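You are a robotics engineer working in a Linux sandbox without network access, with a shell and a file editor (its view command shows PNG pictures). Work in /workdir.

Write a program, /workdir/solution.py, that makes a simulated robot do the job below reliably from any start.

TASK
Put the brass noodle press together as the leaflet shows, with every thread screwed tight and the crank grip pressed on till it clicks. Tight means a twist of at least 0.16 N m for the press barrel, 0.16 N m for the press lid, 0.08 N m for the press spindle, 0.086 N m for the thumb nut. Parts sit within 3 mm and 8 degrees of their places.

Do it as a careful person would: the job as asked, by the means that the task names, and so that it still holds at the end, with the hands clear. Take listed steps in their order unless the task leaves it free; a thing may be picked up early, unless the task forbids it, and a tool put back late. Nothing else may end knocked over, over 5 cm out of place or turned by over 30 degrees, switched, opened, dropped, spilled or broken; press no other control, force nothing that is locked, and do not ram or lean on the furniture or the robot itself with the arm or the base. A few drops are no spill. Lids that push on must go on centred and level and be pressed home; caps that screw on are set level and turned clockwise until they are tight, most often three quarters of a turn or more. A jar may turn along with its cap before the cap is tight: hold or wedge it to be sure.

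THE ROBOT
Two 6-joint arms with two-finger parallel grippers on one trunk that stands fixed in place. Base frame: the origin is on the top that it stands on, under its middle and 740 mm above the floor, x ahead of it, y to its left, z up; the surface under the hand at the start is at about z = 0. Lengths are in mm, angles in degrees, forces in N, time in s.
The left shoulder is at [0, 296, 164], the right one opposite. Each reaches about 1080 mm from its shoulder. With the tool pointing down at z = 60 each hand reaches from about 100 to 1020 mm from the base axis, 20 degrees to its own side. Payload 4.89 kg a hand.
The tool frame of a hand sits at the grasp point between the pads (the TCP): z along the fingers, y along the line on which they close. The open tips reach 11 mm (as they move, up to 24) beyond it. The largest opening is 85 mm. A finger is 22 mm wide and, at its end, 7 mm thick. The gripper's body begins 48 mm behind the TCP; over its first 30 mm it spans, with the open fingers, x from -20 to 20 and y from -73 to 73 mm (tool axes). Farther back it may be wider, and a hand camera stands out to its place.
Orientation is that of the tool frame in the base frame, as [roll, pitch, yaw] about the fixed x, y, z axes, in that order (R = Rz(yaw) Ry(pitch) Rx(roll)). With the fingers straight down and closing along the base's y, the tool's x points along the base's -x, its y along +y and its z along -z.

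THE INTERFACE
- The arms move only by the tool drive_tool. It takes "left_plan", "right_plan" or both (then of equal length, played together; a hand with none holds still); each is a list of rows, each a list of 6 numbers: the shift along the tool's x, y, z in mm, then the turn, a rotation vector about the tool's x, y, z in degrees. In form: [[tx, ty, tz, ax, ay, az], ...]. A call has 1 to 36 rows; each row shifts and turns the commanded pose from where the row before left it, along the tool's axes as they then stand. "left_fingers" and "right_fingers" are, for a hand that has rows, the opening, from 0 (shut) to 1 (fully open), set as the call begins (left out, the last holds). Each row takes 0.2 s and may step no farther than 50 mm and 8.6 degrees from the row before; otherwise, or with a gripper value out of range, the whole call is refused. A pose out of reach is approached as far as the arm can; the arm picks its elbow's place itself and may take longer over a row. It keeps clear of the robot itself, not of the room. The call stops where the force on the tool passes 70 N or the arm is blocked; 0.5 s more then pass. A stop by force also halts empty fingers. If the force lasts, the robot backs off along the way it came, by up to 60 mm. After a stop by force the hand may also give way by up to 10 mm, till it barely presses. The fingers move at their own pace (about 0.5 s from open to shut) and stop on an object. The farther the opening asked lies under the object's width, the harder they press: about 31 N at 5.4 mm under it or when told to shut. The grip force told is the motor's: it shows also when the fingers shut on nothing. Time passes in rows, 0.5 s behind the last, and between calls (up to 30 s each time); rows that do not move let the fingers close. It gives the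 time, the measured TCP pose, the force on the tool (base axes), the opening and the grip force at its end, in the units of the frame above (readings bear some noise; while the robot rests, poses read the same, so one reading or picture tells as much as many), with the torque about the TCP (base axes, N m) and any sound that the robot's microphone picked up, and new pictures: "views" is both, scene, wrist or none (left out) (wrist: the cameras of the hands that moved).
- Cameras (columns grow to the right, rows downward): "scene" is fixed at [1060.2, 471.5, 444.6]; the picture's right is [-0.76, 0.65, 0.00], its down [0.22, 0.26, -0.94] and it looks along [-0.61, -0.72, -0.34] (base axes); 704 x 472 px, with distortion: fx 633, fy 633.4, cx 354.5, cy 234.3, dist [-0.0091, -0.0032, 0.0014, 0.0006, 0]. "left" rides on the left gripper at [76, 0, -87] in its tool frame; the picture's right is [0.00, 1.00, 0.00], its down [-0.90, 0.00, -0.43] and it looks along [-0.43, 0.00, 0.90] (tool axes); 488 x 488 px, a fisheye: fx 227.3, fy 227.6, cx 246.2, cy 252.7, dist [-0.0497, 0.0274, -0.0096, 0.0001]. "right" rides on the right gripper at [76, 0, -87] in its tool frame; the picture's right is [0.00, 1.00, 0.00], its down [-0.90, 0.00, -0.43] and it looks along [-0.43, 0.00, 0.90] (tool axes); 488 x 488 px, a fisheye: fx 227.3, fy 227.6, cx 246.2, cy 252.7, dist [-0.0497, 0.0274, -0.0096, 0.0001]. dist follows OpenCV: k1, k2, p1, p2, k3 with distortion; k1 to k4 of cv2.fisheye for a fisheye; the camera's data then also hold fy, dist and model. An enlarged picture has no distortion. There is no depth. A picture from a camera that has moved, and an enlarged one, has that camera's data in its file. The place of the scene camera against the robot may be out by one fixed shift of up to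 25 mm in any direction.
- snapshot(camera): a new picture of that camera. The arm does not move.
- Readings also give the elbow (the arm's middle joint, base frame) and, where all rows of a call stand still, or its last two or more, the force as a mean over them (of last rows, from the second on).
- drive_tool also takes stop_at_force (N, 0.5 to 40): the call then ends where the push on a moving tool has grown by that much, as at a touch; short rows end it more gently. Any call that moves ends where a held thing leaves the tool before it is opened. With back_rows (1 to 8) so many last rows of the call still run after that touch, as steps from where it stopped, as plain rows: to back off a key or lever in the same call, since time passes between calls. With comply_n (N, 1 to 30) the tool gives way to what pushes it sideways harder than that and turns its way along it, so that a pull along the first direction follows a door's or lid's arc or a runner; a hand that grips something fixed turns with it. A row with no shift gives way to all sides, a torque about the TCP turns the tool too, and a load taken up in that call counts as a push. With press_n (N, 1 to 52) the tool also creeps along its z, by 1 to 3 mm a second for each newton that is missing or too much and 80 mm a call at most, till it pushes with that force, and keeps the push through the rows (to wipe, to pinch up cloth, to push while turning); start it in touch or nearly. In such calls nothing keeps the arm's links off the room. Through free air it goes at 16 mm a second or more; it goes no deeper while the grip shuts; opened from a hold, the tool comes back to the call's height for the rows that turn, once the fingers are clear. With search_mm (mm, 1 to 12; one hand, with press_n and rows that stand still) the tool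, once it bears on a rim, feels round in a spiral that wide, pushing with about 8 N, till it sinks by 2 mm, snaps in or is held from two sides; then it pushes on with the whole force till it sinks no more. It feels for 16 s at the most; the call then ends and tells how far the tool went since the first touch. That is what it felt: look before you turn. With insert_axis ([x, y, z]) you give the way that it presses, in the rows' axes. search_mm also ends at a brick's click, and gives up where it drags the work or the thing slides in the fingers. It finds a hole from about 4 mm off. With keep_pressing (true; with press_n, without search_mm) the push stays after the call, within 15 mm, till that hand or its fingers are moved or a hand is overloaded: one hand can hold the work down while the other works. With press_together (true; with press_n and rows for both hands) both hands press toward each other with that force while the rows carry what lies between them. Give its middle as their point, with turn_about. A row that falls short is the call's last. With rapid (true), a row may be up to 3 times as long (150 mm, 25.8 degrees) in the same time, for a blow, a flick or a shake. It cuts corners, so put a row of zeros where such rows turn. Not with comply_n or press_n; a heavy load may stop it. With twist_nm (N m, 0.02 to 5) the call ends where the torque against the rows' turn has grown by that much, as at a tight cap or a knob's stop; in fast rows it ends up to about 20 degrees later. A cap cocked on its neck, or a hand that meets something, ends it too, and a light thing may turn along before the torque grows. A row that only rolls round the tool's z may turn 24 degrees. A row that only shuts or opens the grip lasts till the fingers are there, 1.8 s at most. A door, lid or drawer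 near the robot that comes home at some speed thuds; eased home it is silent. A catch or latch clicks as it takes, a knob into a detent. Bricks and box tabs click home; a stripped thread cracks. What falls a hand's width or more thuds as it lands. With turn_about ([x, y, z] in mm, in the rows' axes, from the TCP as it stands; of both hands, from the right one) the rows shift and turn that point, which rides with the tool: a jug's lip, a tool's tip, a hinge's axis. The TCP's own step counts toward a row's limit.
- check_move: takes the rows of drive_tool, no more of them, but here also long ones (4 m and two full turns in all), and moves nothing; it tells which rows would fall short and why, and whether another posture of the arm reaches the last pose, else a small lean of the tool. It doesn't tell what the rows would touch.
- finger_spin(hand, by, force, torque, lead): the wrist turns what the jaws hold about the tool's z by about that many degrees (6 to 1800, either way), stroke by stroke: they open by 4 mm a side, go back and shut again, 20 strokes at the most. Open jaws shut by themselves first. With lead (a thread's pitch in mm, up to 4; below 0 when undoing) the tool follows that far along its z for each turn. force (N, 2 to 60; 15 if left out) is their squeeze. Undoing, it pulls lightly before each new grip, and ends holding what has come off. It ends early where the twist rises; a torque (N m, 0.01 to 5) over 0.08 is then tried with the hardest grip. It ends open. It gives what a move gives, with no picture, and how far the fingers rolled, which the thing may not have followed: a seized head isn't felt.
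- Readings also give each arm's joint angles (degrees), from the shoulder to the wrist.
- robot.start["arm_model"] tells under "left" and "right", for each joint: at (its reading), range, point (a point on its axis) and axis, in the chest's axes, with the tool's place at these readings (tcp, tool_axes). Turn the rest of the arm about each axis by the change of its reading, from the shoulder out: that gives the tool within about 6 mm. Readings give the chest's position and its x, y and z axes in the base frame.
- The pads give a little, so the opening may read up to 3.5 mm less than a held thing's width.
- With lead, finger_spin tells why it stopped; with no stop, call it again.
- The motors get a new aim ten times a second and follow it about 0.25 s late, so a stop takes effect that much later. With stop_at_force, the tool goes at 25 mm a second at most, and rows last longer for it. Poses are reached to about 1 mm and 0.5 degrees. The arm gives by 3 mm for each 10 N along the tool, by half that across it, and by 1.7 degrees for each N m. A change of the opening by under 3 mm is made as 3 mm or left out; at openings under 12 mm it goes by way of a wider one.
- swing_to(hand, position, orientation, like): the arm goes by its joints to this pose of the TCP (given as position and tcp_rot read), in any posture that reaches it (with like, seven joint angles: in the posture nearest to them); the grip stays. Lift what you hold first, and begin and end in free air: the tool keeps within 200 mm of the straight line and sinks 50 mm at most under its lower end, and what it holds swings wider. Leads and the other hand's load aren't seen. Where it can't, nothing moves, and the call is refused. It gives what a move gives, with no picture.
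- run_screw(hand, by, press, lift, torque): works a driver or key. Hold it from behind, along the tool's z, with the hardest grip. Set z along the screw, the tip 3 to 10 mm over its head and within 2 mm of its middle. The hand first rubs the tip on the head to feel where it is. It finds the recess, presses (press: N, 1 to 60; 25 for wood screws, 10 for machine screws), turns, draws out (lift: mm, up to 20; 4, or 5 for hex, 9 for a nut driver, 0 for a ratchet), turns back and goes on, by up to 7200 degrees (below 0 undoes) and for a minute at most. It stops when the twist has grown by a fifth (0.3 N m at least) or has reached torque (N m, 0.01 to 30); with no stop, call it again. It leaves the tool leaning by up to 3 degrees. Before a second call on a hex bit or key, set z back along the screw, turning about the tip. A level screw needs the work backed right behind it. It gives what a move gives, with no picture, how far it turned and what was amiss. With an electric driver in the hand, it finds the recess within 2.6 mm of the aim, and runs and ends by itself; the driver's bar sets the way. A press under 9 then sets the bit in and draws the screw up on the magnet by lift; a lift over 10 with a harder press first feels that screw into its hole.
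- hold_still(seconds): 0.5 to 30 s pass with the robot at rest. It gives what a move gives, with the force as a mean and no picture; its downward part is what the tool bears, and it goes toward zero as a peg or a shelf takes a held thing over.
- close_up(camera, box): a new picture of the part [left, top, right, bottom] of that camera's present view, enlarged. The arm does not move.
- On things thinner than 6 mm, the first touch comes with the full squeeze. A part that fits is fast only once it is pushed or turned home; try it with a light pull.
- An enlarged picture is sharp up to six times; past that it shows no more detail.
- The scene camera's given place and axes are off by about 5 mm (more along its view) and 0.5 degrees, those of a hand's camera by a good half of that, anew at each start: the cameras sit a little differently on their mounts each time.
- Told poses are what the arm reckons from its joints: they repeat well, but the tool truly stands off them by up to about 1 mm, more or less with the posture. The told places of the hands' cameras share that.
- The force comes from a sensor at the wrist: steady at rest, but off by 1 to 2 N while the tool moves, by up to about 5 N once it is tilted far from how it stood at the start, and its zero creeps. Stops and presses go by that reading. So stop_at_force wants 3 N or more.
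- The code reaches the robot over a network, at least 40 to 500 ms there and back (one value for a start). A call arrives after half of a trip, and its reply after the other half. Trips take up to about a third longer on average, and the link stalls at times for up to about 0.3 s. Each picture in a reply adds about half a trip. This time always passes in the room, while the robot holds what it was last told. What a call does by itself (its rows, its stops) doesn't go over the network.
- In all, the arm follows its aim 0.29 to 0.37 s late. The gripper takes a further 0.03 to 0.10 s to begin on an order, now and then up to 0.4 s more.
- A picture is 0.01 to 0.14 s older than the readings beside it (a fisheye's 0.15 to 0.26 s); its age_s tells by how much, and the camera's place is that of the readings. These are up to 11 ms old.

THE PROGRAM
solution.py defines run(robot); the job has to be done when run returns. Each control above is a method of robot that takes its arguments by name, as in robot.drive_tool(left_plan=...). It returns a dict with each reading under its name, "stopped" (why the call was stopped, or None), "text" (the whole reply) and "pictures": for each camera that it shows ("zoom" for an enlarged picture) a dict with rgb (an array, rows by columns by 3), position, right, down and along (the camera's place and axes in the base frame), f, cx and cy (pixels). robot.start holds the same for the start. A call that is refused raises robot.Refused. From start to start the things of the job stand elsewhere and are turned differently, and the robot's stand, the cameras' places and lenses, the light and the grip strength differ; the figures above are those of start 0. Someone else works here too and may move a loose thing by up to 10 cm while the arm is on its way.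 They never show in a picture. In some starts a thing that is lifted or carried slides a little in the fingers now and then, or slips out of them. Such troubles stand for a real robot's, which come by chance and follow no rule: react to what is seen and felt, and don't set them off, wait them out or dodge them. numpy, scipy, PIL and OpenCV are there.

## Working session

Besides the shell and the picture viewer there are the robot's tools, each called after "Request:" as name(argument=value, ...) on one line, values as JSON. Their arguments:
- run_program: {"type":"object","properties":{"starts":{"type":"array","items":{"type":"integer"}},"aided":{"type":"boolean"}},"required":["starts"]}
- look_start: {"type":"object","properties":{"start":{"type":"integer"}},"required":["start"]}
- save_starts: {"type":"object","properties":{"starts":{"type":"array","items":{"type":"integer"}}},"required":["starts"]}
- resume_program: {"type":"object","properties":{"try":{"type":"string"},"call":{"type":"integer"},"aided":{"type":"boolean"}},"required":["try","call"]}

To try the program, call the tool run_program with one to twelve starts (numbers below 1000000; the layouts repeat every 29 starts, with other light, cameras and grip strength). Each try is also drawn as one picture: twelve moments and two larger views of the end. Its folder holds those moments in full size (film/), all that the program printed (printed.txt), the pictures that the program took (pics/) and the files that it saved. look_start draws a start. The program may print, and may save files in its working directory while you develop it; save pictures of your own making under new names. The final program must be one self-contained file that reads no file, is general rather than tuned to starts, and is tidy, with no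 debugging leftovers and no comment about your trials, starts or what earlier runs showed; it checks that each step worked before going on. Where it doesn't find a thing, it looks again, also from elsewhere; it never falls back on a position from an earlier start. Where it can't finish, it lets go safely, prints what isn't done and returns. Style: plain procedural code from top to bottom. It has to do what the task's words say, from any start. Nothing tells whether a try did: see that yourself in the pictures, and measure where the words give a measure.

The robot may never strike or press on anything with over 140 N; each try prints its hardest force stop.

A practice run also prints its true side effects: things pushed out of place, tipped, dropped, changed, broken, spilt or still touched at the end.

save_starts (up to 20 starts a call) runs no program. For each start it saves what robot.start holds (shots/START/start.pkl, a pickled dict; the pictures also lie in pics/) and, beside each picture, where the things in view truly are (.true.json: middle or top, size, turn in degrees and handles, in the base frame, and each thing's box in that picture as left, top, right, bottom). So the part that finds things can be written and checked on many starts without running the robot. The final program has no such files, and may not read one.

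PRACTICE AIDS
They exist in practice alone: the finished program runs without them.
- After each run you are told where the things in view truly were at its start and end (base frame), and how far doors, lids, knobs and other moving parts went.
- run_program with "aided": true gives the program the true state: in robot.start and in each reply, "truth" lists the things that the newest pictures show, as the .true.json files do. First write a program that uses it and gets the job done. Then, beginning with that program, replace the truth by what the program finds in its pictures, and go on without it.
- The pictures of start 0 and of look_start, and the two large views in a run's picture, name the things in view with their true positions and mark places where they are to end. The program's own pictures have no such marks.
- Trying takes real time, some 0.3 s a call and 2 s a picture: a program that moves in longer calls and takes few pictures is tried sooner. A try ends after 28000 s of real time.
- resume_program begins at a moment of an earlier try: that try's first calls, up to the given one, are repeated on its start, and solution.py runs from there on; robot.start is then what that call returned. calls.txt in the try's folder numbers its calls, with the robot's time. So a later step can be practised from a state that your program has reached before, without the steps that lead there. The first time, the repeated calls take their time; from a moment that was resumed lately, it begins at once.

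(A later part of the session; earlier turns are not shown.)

```bash
cd /workdir; ls; ls runs | tail -20; wc -l src/*.py dev/*.py; cat dev/build.sh; cat src/a_head.py src/a2_shapes.py
```

```text
dev
pics
runs
shots
solution.py
src
start0
tmp
019_start40
019_start42
020_start43
020_start44
020_start45
020_start46
020_start47
020_start48
020_start59
020_start60
020_start61
020_start66
020_start67
020_start70
021_start0
021_start1
021_start11
021_start7
021_start8
021_start9
    40 src/a2_shapes.py
    45 src/a_head.py
   273 src/b_motion.py
   212 src/c1_fit.py
   135 src/c2_find.py
   265 src/c3_see.py
   375 src/d_job.py
    82 dev/aid.py
    99 dev/base.py
    20 dev/bp.py
   168 dev/c_truth.py
   291 dev/d_job_old.py
    48 dev/drop.py
    22 dev/e1.py
    22 dev/e10.py
    53 dev/e2.py
    17 dev/e3.py
    21 dev/e4.py
    24 dev/e5.py
    64 dev/e6.py
    16 dev/e7.py
    19 dev/e8.py
    30 dev/e9.py
    11 dev/ep.py
     7 dev/layouts.py
    31 dev/lib.py
    71 dev/mock.py
    13 dev/mont.py
    17 dev/names.py
    12 dev/rec.py
    16 dev/rz.py
    13 dev/sheet.py
     6 dev/sub.py
    39 dev/t_all.py
    10 dev/t_board.py
    26 dev/t_cal.py
    22 dev/t_col.py
    42 dev/t_dim.py
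    16 dev/t_fall.py
    40 dev/t_fit.py
    20 dev/t_moves.py
    36 dev/t_orth.py
    16 dev/t_ov.py
    17 dev/t_pin.py
    21 dev/t_rig.py
    10 dev/t_rig2.py
    18 dev/t_ring.py
  2871 total
#!/bin/bash
cd /workdir
S="src/a_head.py src/a2_shapes.py src/b_motion.py src/c1_fit.py src/c2_find.py src/c3_see.py src/d_job.py"
if [ "$1" = final ]; then
  python3 - $S <<'PY'
import sys,re
parts=[re.sub(r'(?m)^\s*log\(.*\n','',open(f).read()).strip('\n') for f in sys.argv[1:]]
open('solution.py','w').write('\n\n\n'.join(parts)+'\n')
PY
else
  for f in $S dev/aid.py $2; do cat $f; echo; echo; done > solution.py
fi
python3 -m py_compile solution.py && rm -rf __pycache__ && wc -l solution.py
"""Assemble the brass noodle press with one arm, guided by its hand camera and its wrist sensor.

Lengths are in mm, angles in degrees. A part's place is the middle of its foot (the crank's: of its square hole).
"""
from itertools import combinations

import cv2
import numpy as np
from scipy import ndimage, optimize
from scipy.spatial.transform import Rotation

UP = np.array([0.0, 0.0, 1.0])
BOARD_TOP = 12.0
BOARD_HALF = np.array([360.0, 170.0])
STAND_PLATE = 62.0

ORDER = ['die', 'barrel', 'piston', 'lid', 'spindle', 'crank', 'nut', 'grip']

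# width: between the pads; tips, low: height of the finger tips over the foot, upright and tilted;
# bulk: (radius, top) of each tier.
# Heights of the foot on the press: rim, where it first can touch; stop, where it comes to rest; home, when done.
PARTS = {
    'die': dict(width=46.0, tips=8.0, low=4.0, bulk=[(23, 16)], rim=68.0, stop=62.0, home=62.0),
    'barrel': dict(width=54.0, tips=62.0, low=62.0, bulk=[(32, 7), (27.5, 85)], rim=78.0, stop=67.3, home=62.0,
                   pitch=2.0, turns=2.5, twist=0.27),
    'piston': dict(width=16.0, tips=50.0, low=42.0, bulk=[(23, 12), (8, 60.5)], rim=147.0, stop=78.0, home=78.0),
    'lid': dict(width=31.0, tips=17.0, low=16.5, bulk=[(30, 14), (16, 28)], rim=147.0, stop=143.3, home=137.4,
                pitch=2.0, turns=3.0, twist=0.27),
    'spindle': dict(width=25.5, tips=30.0, low=29.0, bulk=[(13, 39.5), (6, 60)], rim=165.0, stop=149.0, home=139.6,
                    pitch=1.5, turns=6.0, twist=0.20),
    'crank': dict(width=18.0, tips=2.5, low=2.5, bulk=[(10, 9)], rim=199.5, stop=179.0, home=179.0),
    'nut': dict(width=25.5, tips=7.0, low=4.0, bulk=[(13, 16)], rim=199.5, stop=194.0, home=187.6,
                pitch=1.0, turns=6.0, twist=0.16),
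    'grip': dict(width=22.6, tips=22.0, low=20.0, bulk=[(11.5, 40)], rim=210.0, stop=188.9, home=188.0),
}
CRANK_ARM = 64.0
CRANK_REST = 20.0

state = {}      # the newest readings
aim = {}        # the commanded pose of each hand
world = {}      # what has been found: hand, board, leaflet, camera correction
places = {}     # name: (foot, axes) of the stand and of each part, as last seen
fitted = []     # the parts that are on the press


def frame_lines(x0, x1, half, z):
    corners = [(x0, -half, z), (x1, -half, z), (x1, half, z), (x0, half, z)]
    return list(zip(corners, corners[1:] + corners[:1]))


# profile: (radius, height) corners of the turned body, which may stand off at axis; rings, flanks, lines: its edges;
# pivot: where it is gripped; wobble: how far it can lean between the pads; tint: its colour against the felt's;
# sure: the share of its outline that has to show.
SHAPES = {
    'stand': dict(profile=[(42, 58), (42, 62), (27, 62), (27, 68), (23.6, 68), (23.6, 62), (18.7, 62), (18.7, 58)],
                  rings=[(42, 62), (18.7, 62)]),
    'die': dict(profile=[(23, 0), (23, 16), (20.5, 16), (20.5, 3)],
                rings=[(23, 16), (20.5, 16), (20.4, 3.2), (1, 3.2)], pivot=[0, 0, 12], tint=[0.2, 0.15, 0]),
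    'barrel': dict(profile=[(32, 0), (32, 9), (27, 9), (27, 85), (24.5, 85), (23.5, 83.3), (23.5, 0)],
                   rings=[(27, 85), (24.5, 85), (23.5, 83.3), (32, 9)], flanks=[((27, 9), (27, 85))],
                   pivot=[0, 0, 73], tint=[0.44, -0.75, -1]),
    'piston': dict(profile=[(22, 0), (23, 1.5), (23, 12), (8, 12), (8, 60.5)],
                   rings=[(23, 12), (8, 60.5), (23, 1.5)], flanks=[((8, 12), (8, 60.5))],
                   pivot=[0, 0, 55], wobble=3, tint=[0.2, 0.11, 0.7]),
    'stem': dict(rings=[(8, 60.5)], pivot=[0, 0, 60]),
    'lid': dict(profile=[(30, 0), (30, 14), (15.7, 14), (15.7, 28), (6.3, 28), (5.3, 26.4), (5.3, 10)],
                rings=[(30, 14), (6.3, 28), (5.3, 26.4)], pivot=[0, 0, 22], tint=[0.33, -0.36, 0.45]),
    'spindle': dict(profile=[(5, 0), (5, 26.4), (12.9, 26.4), (12.9, 39.4), (4.1, 39.4), (4.1, 47), (3, 48.3),
                             (3, 59), (2, 60)],
                    rings=[(12.9, 39.4), (2, 60), (12.9, 26.4)], flanks=[((3, 49), (3, 59)), ((5, 2), (5, 26))],
                    pivot=[0, 0, 35], wobble=3, tint=[0.22, 0.1, 0.3]),
    'crank': dict(profile=[(3.5, 0), (3.5, 20), (2.5, 22)], axis=[CRANK_ARM, 0, 9],
                  rings=[(2.5, 22)], flanks=[((3.5, 0), (3.5, 20))],
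                  lines=frame_lines(-11, 73.2, 8.85, 9) + frame_lines(-4.35, 4.3, 4.45, 9),
                  pivot=[10, 0, 6], tint=[0.24, 0.06, 0.3], sure=0.6),
    'nut': dict(profile=[(8, 0), (8, 5), (12.85, 5), (12.85, 16), (3.3, 16), (3.3, 0)],
                rings=[(12.85, 16), (3.3, 16), (12.85, 5)], pivot=[0, 0, 11], tint=[0.38, -0.42, 0.25]),
    'grip': dict(profile=[(10, 0), (10, 22), (11.6, 32), (7, 40)], rings=[(11.6, 32), (7, 40), (10, 0)],
                 flanks=[((10, 0), (10, 22)), ((10, 22), (11.6, 32)), ((11.6, 32), (7, 40))],
                 pivot=[0, 0, 32], wobble=3, tint=[1.1, -0.08, -0.6]),
}
SHAPES['square'] = dict(profile=SHAPES['spindle']['profile'], lines=frame_lines(-4.08, 4.08, 4.08, 39.5)
                        + frame_lines(-4.08, 4.08, 4.08, 47) + frame_lines(-3, 3, 3, 48.3))
SHAPES['pin'] = dict(SHAPES['crank'], lines=frame_lines(40, 72.8, 8.85, 9)[:3])
FAINT = 0.04    # a colour gradient of this size counts as half an edge
```

```bash
cd /workdir; cat src/b_motion.py src/c1_fit.py
```

```text
# ---------------------------------------------------------------- moving

def read(reply):
    state.update(reply)
    world['clicked'] = world.get('clicked') or 'snap' in reply['text'] or 'click' in reply['text']
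    return reply


def reading(name):
    return state[world['hand'] + '_' + name]


def measured(hand=None):
    hand = hand or world['hand']
    turn = Rotation.from_euler('xyz', state[hand + '_tcp_rot'], degrees=True)
    return np.array(state[hand + '_position'], float), turn.as_matrix()


def level(yaw):
    return np.array([np.cos(np.radians(yaw)), np.sin(np.radians(yaw)), 0.0])


def spun(yaw):
    return np.column_stack([level(yaw), level(yaw + 90), UP])


def yaw_of(axes):
    return np.degrees(np.arctan2(axes[1, 0], axes[0, 0]))


def lean_of(axes):
    return np.degrees(np.arccos(np.clip(axes[2, 2], -1, 1)))


def lean_toward(axes, yaw):
    return np.degrees(np.arctan2(axes[:, 2] @ level(yaw), axes[2, 2]))


def wrap(angle, period=360.0):
    return (angle + period / 2) % period - period / 2


def facing(yaw, tilt=0.0):
    """Tool axes with the fingers down and closing level; a tilt leans the wrist toward the yaw."""
    c, s = np.cos(np.radians(tilt)), np.sin(np.radians(tilt))
    return spun(yaw) @ np.array([[-c, 0, -s], [0, 1, 0], [s, 0, -c]])


def side_of(hand):
    return 1 if hand == 'right' else -1


def angles_of(hand=None):
    """Yaw and tilt of the commanded pose, the yaw counted as the wrist is wound."""
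    hand = hand or world['hand']
    axes, joints = aim[hand][1], state[hand + '_joint angles']
    wound = side_of(hand) * (joints[0] - joints[6])
    yaw = np.degrees(np.arctan2(-axes[0, 1], axes[1, 1]))
    return wound + wrap(yaw - wound), np.degrees(np.arcsin(axes[2, 0]))


def tip_reach(opening):
    """How far the finger tips stand out beyond the TCP."""
    return float(np.interp(opening, [0, 10, 25, 40, 55, 70, 85], [24, 24.2, 23.8, 22.4, 19.8, 16.2, 10.9]))


def follow(robot, poses, opening=None, hand=None, **options):
    """Drive through these poses, as a rule one row each. Gives False if a call was stopped."""
    hand = hand or world['hand']
    rows, (place, axes) = [], aim[hand]
    for next_place, next_axes in poses:
        turn = Rotation.from_matrix(axes.T @ next_axes).as_rotvec(degrees=True)
        shift = axes.T @ (next_place - place)
        only_rolls = np.abs(turn[:2]).max() < 4e-4 and np.linalg.norm(shift) < 0.95
        count = int(np.linalg.norm(turn) / (24.0 if only_rolls else 8.5)) + 1
        for _ in range(count):
            row = np.r_[axes.T @ (next_place - place), turn] / count
            rows.append([round(float(v), 3) + 0.0 for v in row])
            axes = axes @ Rotation.from_rotvec(turn / count, degrees=True).as_matrix()
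        place, axes = next_place, next_axes
    if opening is not None:
        options[hand + '_fingers'] = float(np.clip(opening / 85, 0, 1))
    for first in range(0, len(rows), 36):
        reply = read(robot.drive_tool(**{hand + '_plan': rows[first:first + 36]}, **options))
        if reply['stopped']:
            break
    now = measured(hand)
    if reply['stopped'] or 'press_n' in options or np.linalg.norm(now[0] - place) > 4.0:
        aim[hand] = now
    else:
        aim[hand] = (now[0] if len(rows) > 1 and not any(rows[-1]) else place, axes)
    return not reply['stopped']


def line(start, end, step):
    """Poses on the straight way between two (place, yaw, tilt). An upright hand does the rest of a long roll last."""
    start, end = np.r_[start[0], start[1:]], np.r_[end[0], end[1:]]
    length, roll = np.linalg.norm((end - start)[:3]), end[3] - start[3]
    if start[4] == end[4] == 0:
        count = int(np.ceil(length / step))
        corner = np.r_[end[:3], start[3] + np.clip(roll, -8.4 * count, 8.4 * count), 0.0]
        legs = [(start, corner, count), (corner, end, int(np.ceil(abs(end[3] - corner[3]) / 23.9 - 1e-6)))]
    else:
        legs = [(start, end, int(np.ceil(max(length / step, np.hypot(roll, end[4] - start[4]) / 8.4))))]
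    way = [a + (b - a) * (i + 1) / count for a, b, count in legs for i in range(count)]
    return [(w[:3], facing(w[3], w[4])) for w in way]


def stance(hand=None):
    """The commanded pose as (place, yaw, tilt)."""
    yaw, tilt = angles_of(hand)
    return aim[hand or world['hand']][0], yaw, tilt if abs(tilt) > 1 else 0.0


def move(robot, place, yaw, tilt=0.0, step=40.0, rest=0, hand=None, **options):
    """Go straight to a pose and stand still there for some rows."""
    end = (np.array(place, float), yaw, tilt)
    poses = line(stance(hand), end, step)[:-1] + [(end[0], facing(yaw, tilt))] * (1 + rest)
    return follow(robot, poses, hand=hand, **options)


def straight(start, end, step):
    count = max(1, int(np.ceil(np.linalg.norm(end - start) / step)))
    return [start + (end - start) * (i + 1) / count for i in range(count)]


def shift(robot, place, step=40.0, rest=0, **options):
    """Go straight to a place without turning."""
    start, axes = aim[world['hand']]
    return follow(robot, [(p, axes) for p in straight(start, place, step) + [place] * rest], **options)


def rise(robot, height, **options):
    return shift(robot, aim[world['hand']][0] + height * UP, **options)


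def rise_to(robot, height, **options):
    if aim[world['hand']][0][2] < height - 1:
        rise(robot, height - aim[world['hand']][0][2], **options)


def set_fingers(robot, opening):
    follow(robot, [aim[world['hand']]], opening)
    return reading('width')


# ---------------------------------------------------------------- keeping clear

def heading_of(wrist, hand=None):
    """Direction of the arm's plane with the middle of the wrist there."""
    hand = hand or world['hand']
    d = wrist - world['base'][hand]
    offset = np.arcsin(min(1.0, 134 / np.hypot(d[0], d[1])))
    return np.degrees(np.arctan2(d[1], d[0]) - side_of(hand) * offset)


def hand_balls(opening):
    """Balls (x, y, z, radius) in the tool frame that cover the fingers, the gripper and its camera."""
    half, tip = opening / 2, tip_reach(opening)
    balls = [(0, 0, -75, 32), (76, 0, -92, 28), (45, 0, -112, 22), (-45, 0, -100, 30)]
    balls += [(0, 0, z, 45) for z in (-115, -160, -205)]
    for s in (-1, 1):
        balls += [(x, s * (half + 3.5), tip - 3.5, 3.5) for x in (-7.5, 0, 7.5)]
        balls += [(x, s * (half + 7), tip - z, 7) for x in (-4.5, 4.5) for z in (13, 24, 35)]
        balls += [(x, s * (half + 10), tip - 52, 12) for x in (-9, 9)]
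        balls += [(0, s * min(half + 18, 52), tip - 70, 21)]
    return np.array(balls, float)


def arm_balls(place, axes):
    """Balls that cover the arm from the shoulder to the wrist, its heading, and the reach it has to spare."""
    hand = world['hand']
    base, wrist = world['base'][hand], place - 242 * axes[:, 2]
    heading = heading_of(wrist)
    ahead, left = level(heading), level(heading + 90)
    inward = side_of(hand) * left
    link = np.cross(axes[:, 2], left)
    knee = wrist - 100 * link / np.linalg.norm(link)
    out, up = (knee - base) @ ahead, (knee - base)[2]
    span = np.hypot(out, up)
    lift = np.arctan2(up, out) + np.arccos(np.clip((425 ** 2 + span ** 2 - 392 ** 2) / (850 * span), -1, 1))
    upper = np.cos(lift) * ahead + np.sin(lift) * UP
    elbow, end = base + 425 * upper + 7 * inward, knee - 127 * inward
    balls = [(*(base + 138 * inward + s * upper), 54 if s < 100 else 45) for s in range(0, 425, 15)]
    for a, b, count in ((elbow, end, 10), (end, knee, 4), (knee, wrist, 3)):
        balls += [(*(a + s * (b - a)), 52) for s in np.linspace(0, 1, count)]
    return np.array(balls), heading, 817 - span


def leaflet_points(middle, yaw):
    """Points on the leaflet's leaning face and on the strut behind it."""
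    face = [(x, -94 + 148 * t, 5 + 258 * t) for x in np.linspace(-210, 210, 29) for t in np.linspace(0, 1, 16)]
    strut = [(x, 92 - 72 * t, 200 * t) for x in np.linspace(-120, 120, 9) for t in np.linspace(0.4, 1, 9)]
    return middle + np.array(face + strut) @ spun(yaw).T


def leaflet_gap(place, axes, hand_shape):
    """Room left between the leaflet and the arm, its shoulder drum and the hand."""
    if 'leaflet' not in world:
        return 100.0
    points, hand = world['leaflet'], world['hand']
    balls, heading, _ = arm_balls(place, axes)
    big = hand_shape[hand_shape[:, 3] > 15]
    balls = np.vstack([balls, np.c_[place + big[:, :3] @ axes.T, big[:, 3]]])
    gap = (np.linalg.norm(points[:, None] - balls[:, :3], axis=2) - balls[:, 3]).min()
    d = (points - world['base'][hand]) @ spun(heading)
    radial, axial = np.hypot(d[:, 0], d[:, 2]) - 62, side_of(hand) * d[:, 1] - 208
    drum = np.where((radial > 0) & (axial > 0), np.hypot(radial, axial), np.maximum(radial, axial))
    return min(gap, drum.min())


def fixtures():
    """Posts (x, y, radius, top) that cover the stand and the wooden holders of the board."""
    middle, yaw = world['board']
    posts = [(x, y - 10, 24, 28) for x in (-53, 0, 53) for y in (-53, 0, 53)]
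    posts += [(130, 70, 22, 40), (280, 10, 4, 34), (220, 20, 4, 30)]
    posts += [(x, y, 6, 20) for x in (173, 223) for y in (-92, -80, -68)]
    posts = np.array(posts, float)
    posts[:, :2] = middle[:2] + posts[:, :2] @ spun(yaw)[:2, :2].T
    return np.vstack([posts, [*places['stand'][0][:2], 43, 68]])


def balls_of(name, pose):
    """Balls (x, y, z, radius) that cover a part."""
    if name == 'crank':
        balls = [(x, y, 4.5, 5.5) for x in np.linspace(-7, 69, 9) for y in (-4.5, 4.5)] + [(CRANK_ARM, 0, 27, 4)]
    else:
        balls, bottom = [], 0.0
        for radius, top in PARTS[name]['bulk']:
            size = min(radius, 6.0)
            heights = np.linspace(bottom + size, max(top - size, bottom + size), 1 + int((top - bottom) / 10))
            balls += [(*((radius - size) * level(a))[:2], z, size) for z in heights for a in range(0, 360, 45)]
            bottom = top
    balls = np.array(balls)
    return np.c_[pose[0] + balls[:, :3] @ pose[1].T, balls[:, 3]]


def posts_of(name):
    foot, axes = places[name]
    if name == 'crank' or lean_of(axes) > 5:
        return [(x, y, radius, z + radius) for x, y, z, radius in balls_of(name, places[name])]
    return [(foot[0], foot[1], radius, foot[2] + top) for radius, top in PARTS[name]['bulk']]


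def obstacles(skip=None):
    posts = [post for name in ORDER if name in places and name != skip for post in posts_of(name)]
    return np.vstack([fixtures(), np.reshape(posts, (-1, 4))])


def post_gaps(balls, posts):
    """Room between each ball and each post."""
    beside = np.linalg.norm(balls[:, None, :2] - posts[:, :2], axis=2) - posts[:, 2]
    above = balls[:, 2:3] - posts[:, 3]
    return np.where((beside > 0) & (above > 0), np.hypot(beside, above), np.maximum(beside, above)) - balls[:, 3:]


def travel(robot, place, yaw, tilt=0.0, held=None, rest=0, **options):
    """Go up, over and down to a pose, no higher than it takes to pass over everything."""
    start, end = stance(), (np.array(place, float), yaw, tilt)
    posts = obstacles(held and held['name'])
    shape = hand_balls(max(reading('width'), options.get('opening') or 0))
    if held:
        shape = np.vstack([shape, balls_of(held['name'], held['pose'])])
    floor, step = 0.0, 30.0 if held else 40.0
    way = [(start[0], facing(*start[1:]))] + line(start, end, step)
    for point, axes in way + [((a[0] + b[0]) / 2, a[1]) for a, b in zip(way, way[1:])]:
        balls = np.c_[point + shape[:, :3] @ axes.T, shape[:, 3]]
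        near = np.linalg.norm(balls[:, None, :2] - posts[:, :2], axis=2) < posts[:, 2] + balls[:, 3:] + 10
        tops = np.where(near, posts[:, 3], BOARD_TOP).max(axis=1)
        floor = max(floor, point[2] + (tops + 8 - balls[:, 2] + balls[:, 3]).max())
    above = [(np.r_[p[:2], max(p[2], floor)], *angles) for p, *angles in (start, end)]
    poses = line(start, above[0], step) + line(above[0], above[1], step) + line(above[1], end, step)
    return follow(robot, poses[:-1] + [(end[0], facing(yaw, tilt))] * (1 + rest), **options)
# ---------------------------------------------------------------- fitting a shape to the edges in a picture

def camera_axes(picture):
    return np.column_stack([picture['right'], picture['down'], picture['along']])


def view_of(picture):
    """A picture of the hand camera, placed by the hand's pose at that time and the camera's measured mount."""
    picture = {'fingers': (*measured(), reading('width')), 'edges': {}, **picture}
    (place, tool, _), (eye, turn) = picture['fingers'], world['mount']
    return dict(picture, position=place + tool @ eye, axes=tool @ turn @ tool.T @ camera_axes(picture))


def view_from(place, tool):
    """The hand camera as it would stand with the hand at this pose."""
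    eye, turn = world['mount']
    return dict(world['lens'], position=place + tool @ eye, axes=tool @ turn @ world['lens']['axes'],
                fingers=(place, tool, 85.0))


def snap(robot):
    return view_of(read(robot.snapshot(camera=world['hand']))['pictures'][world['hand']])


def zoom(robot, middle, radius):
    """An enlarged picture of a ball round this point."""
    view = view_from(*measured())
    half = np.clip(radius * scale_of(view, middle), 41, 130)
    u, v = np.clip(pixels(view, middle), half, world['lens']['size'] - half)
    box = [int(round(x)) for x in (u - half, v - half, u + half, v + half)]
    return view_of(read(robot.close_up(camera=world['hand'], box=box))['pictures']['zoom'])


def pixels(view, points):
    d = (points - view['position']) @ view['axes']
    if view.get('model') == 'fisheye':
        off = np.hypot(d[..., 0], d[..., 1]) + 1e-9
        angle = np.arctan2(off, d[..., 2])
        scale = angle * np.polyval([*view['dist'][::-1], 1], angle ** 2) / off
    else:
        scale = 1 / np.maximum(d[..., 2], 1.0)
    return d[..., :2] * scale[..., None] * [view['f'], view.get('fy', view['f'])] + [view['cx'], view['cy']]


def sample(image, where):
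    """The picture's values at these pixels; zero outside."""
    count = where.size // 2
    grid = np.zeros((count // 1000 + 1, 1000, 2), np.float32)
    grid.reshape(-1, 2)[:count] = where.reshape(-1, 2)
    values = cv2.remap(image, grid, None, cv2.INTER_LINEAR).reshape(-1, *image.shape[2:])
    return values[:count].reshape(where.shape[:-1] + image.shape[2:])


def edge_field(image, blur):
    """Per pixel: the doubled angle of the colour gradient as a vector no longer than 1, and the gradient's size."""
    smooth = cv2.GaussianBlur(np.sqrt(image.astype(np.float32) + 10), (0, 0), blur)
    gx, gy = (cv2.Sobel(smooth, cv2.CV_32F, dx, 1 - dx) * blur / 8 for dx in (1, 0))
    c, s = (gx * gx - gy * gy).sum(axis=2), 2 * (gx * gy).sum(axis=2)
    power = np.hypot(c, s)
    return np.dstack([c / (power + FAINT ** 2), s / (power + FAINT ** 2), np.sqrt(power)])


def edges_of(view, blur):
    blur = max(1.0, round(blur * 2) / 2)
    if blur not in view['edges']:
        view['edges'][blur] = edge_field(view['rgb'], blur)
    return view['edges'][blur]


def solid_of(name):
    """The part's turned body as a table over radius and height, four cells to the mm."""
    shape = SHAPES[name]
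    if 'solid' not in shape:
        corners = np.array([(0, shape['profile'][0][1]), *shape['profile'], (0, shape['profile'][-1][1])])
        table = cv2.fillPoly(np.zeros((420, 200), np.uint8), [np.round(4 * corners).astype(np.int32)], 1)
        shape['solid'] = cv2.erode(table, np.ones((3, 3), np.uint8))
    return shape['solid']


def outline(name, pose, view):
    """Points on the edges of a part that this view shows, and the edges' directions, in the part's own frame."""
    shape, (foot, axes) = SHAPES[name], pose
    axis = np.array(shape.get('axis', [0.0, 0.0, 0.0]))
    eye = (view['position'] - foot) @ axes
    points, ways, lines = [], [], [np.array(ends, float) for ends in shape.get('lines', [])]
    for radius, height in shape.get('rings', []):
        angles = np.linspace(0, 2 * np.pi, int(16 + 2.5 * radius), endpoint=False)
        c, s = np.cos(angles), np.sin(angles)
        points.append(axis + np.c_[radius * c, radius * s, 0 * c + height])
        ways.append(np.c_[-s, c, 0 * c])
    for (r0, z0), (r1, z1) in shape.get('flanks', []):
        x, y, z = eye - axis
        graze = (r0 + (z - z0) * (r1 - r0) / (z1 - z0)) / np.hypot(x, y)
        for side in (-1, 1) if abs(graze) < 1 else ():
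            out = level(np.degrees(np.arctan2(y, x) + side * np.arccos(graze)))
            lines.append(axis + np.array([r0 * out + z0 * UP, r1 * out + z1 * UP]))
    for a, b in lines:
        length = np.linalg.norm(b - a)
        count = int(np.clip(length / 1.5, 3, 30))
        points.append(a + np.outer((np.arange(count) + 0.5) / count, b - a))
        ways.append(np.tile((b - a) / length, (count, 1)))
    points, ways = np.vstack(points), np.vstack(ways)
    rays = (eye - points) / np.linalg.norm(eye - points, axis=1, keepdims=True)
    path = points[:, None] + rays[:, None] * np.arange(0.8, 110, 0.8)[:, None]
    hidden = np.zeros(path.shape[:2], bool)
    if 'profile' in shape:
        d = path - axis
        hidden |= sample(solid_of(name), 4 * np.stack([np.hypot(d[..., 0], d[..., 1]), d[..., 2]], -1)) > 0
    if view['fingers']:
        place, tool, opening = view['fingers']
        x, y, z = np.moveaxis((foot + path @ axes.T - place) @ tool, -1, 0)
        back = tip_reach(opening) + 0.5 - z
        hidden |= (back > 0) & (abs(y) > opening / 2 - 0.5) & (abs(y) < opening / 2 + 9 + 0.4 * back) & (
            abs(x) < np.where(back < 25, 12, 19))
        hidden |= (z < -46) & (abs(x) < 24)
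    at = pixels(view, foot + points @ axes.T)
    shown = ~hidden.any(axis=1) & (at.min(axis=1) > 3) & (at.max(axis=1) < len(view['rgb']) - 4)
    return points[shown], ways[shown]


def traced(view, pose, points, ways):
    """Pixels of these outline points and the normals of the outline there."""
    foot, axes = pose
    at, ahead = (pixels(view, foot[..., None, :] + p @ axes.T) for p in (points, points + 0.1 * ways))
    normals = (ahead - at)[..., ::-1] * [1, -1]
    return at, normals / (np.linalg.norm(normals, axis=-1, keepdims=True) + 1e-9)


def agreement(field, normals):
    """How well the edges run along the outline: 1 for a clear edge in line with it."""
    nx, ny = normals[..., 0], normals[..., 1]
    along = field[..., 0] * (nx * nx - ny * ny) + field[..., 1] * 2 * nx * ny
    return np.maximum(along, 0) ** 4 / (np.hypot(field[..., 0], field[..., 1]) ** 3 + 1e-6)


def scale_of(view, point):
    """Pixels to the mm."""
    return view['f'] / np.linalg.norm(point - view['position'])


def sweep(name, pose, views, shifts, grain):
    """The outline's agreement with the pictures for each of these shifts of a pose."""
    scores, count = 0.0, 1
    for view in views:
        points, ways = outline(name, pose, view)
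        if len(points):
            at, normals = traced(view, (pose[0] + shifts, pose[1]), points, ways)
            field = edges_of(view, grain * scale_of(view, pose[0]))
            scores, count = scores + agreement(sample(field, at), normals).sum(axis=1), count + len(points)
    return scores / count + np.zeros(len(shifts))


def nudged(name, pose, change):
    """A pose shifted (mm) and turned (degrees) in its own axes, about the place where it is gripped."""
    pivot = np.array(SHAPES[name].get('pivot', [0, 0, 0]))
    axes = pose[1] @ Rotation.from_rotvec(change[3:], degrees=True).as_matrix()
    return pose[0] + pose[1] @ (change[:3] + pivot) - axes @ pivot, axes


def edge_offsets(view, at, normals, window):
    """How far along each normal the nearest matching edge lies (pixels), and how clear it is."""
    steps = np.arange(-np.ceil(window) - 1, np.ceil(window) + 1.1, 0.5)
    field = sample(edges_of(view, 1.0), at[:, None] + steps[:, None] * normals[:, None])
    size, clear = field[..., 2], agreement(field, normals[:, None])
    peaks = (size[:, 1:-1] >= size[:, :-2]) & (size[:, 1:-1] > size[:, 2:])
    merit = peaks * (clear * size ** 0.5 * np.exp(-0.5 * (steps / window) ** 2))[:, 1:-1]
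    rows, best = np.arange(len(at)), merit.argmax(axis=1) + 1
    a, b, c = size[rows, best - 1], size[rows, best], size[rows, best + 1]
    offsets = steps[best] + np.clip(0.25 * (c - a) / (2 * b - a - c + 1e-9), -0.5, 0.5)
    return offsets, clear[rows, best] * peaks[rows, best - 1]


def settle(name, pose, views, spread):
    """Draw the outline onto the edges, each freedom of the pose held to about its spread (mm, degrees).
    Gives the pose and the share of the outline that lies on edges."""
    spread, change, share = np.array(spread, float), np.zeros(6), 0.0
    for reach in (1.2, 1.0, 0.8, 0.6, 0.45, 0.35, 0.3, 0.3):
        now = nudged(name, pose, change)
        normal, pull, hits = np.eye(6), -change / np.maximum(spread, 1e-9), []
        for view in views:
            points, ways = outline(name, now, view)
            if len(points) < 5:
                continue
            at, normals = traced(view, now, points, ways)
            window = max(1.2, reach * scale_of(view, now[0]))
            offsets, clear = edge_offsets(view, at, normals, window)
            moved = [traced(view, nudged(name, pose, change + 0.01 * d), points, ways)[0] for d in np.diag(spread)]
            slopes = (100 * (np.array(moved) - at) * normals).sum(axis=2)
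            weights = clear / (1 + (2 * offsets / window) ** 2) ** 2 * 150 / (window ** 2 * len(points))
            normal += (slopes * weights) @ slopes.T
            pull += (slopes * weights) @ offsets
            hits += list(clear * (abs(offsets) < window))
        change += spread * np.linalg.solve(normal, pull)
        share = sum(hits) / max(len(hits), 40)
    return nudged(name, pose, change), share


def locate(name, pose, views, span):
    """Find a part within this span of a pose: shifts (mm) and turns (degrees) about its own axes."""
    wide = [2 * s for s in span[:3] if s > 1]
    step = max(0.8, (np.prod(wide) / 1500) ** (1 / max(1, len(wide))))
    ranges = [np.linspace(-s, s, 2 * int(s / d + 0.4) + 1) * (s / d > 0.6) for s, d in zip(span, [step] * 3 + [3] * 3)]
    shifts, turns = (np.stack(np.meshgrid(*part), -1).reshape(-1, 3) for part in (ranges[:3], ranges[3:]))
    found = []
    for turn in turns:
        turned = nudged(name, pose, np.r_[0, 0, 0, turn])
        scores = sweep(name, turned, views, shifts @ pose[1].T, 0.5 * step)
        found.append((scores.max(), turned[0] + pose[1] @ shifts[scores.argmax()], turned[1]))
    found.sort(key=lambda f: -f[0])
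    if step > 1.3:
        return locate(name, found[0][1:], views, np.minimum(span, [1.5 * step] * 3 + [3] * 3))
    return max((settle(name, f[1:], views, span) for f in found[:2]), key=lambda result: result[1])
```

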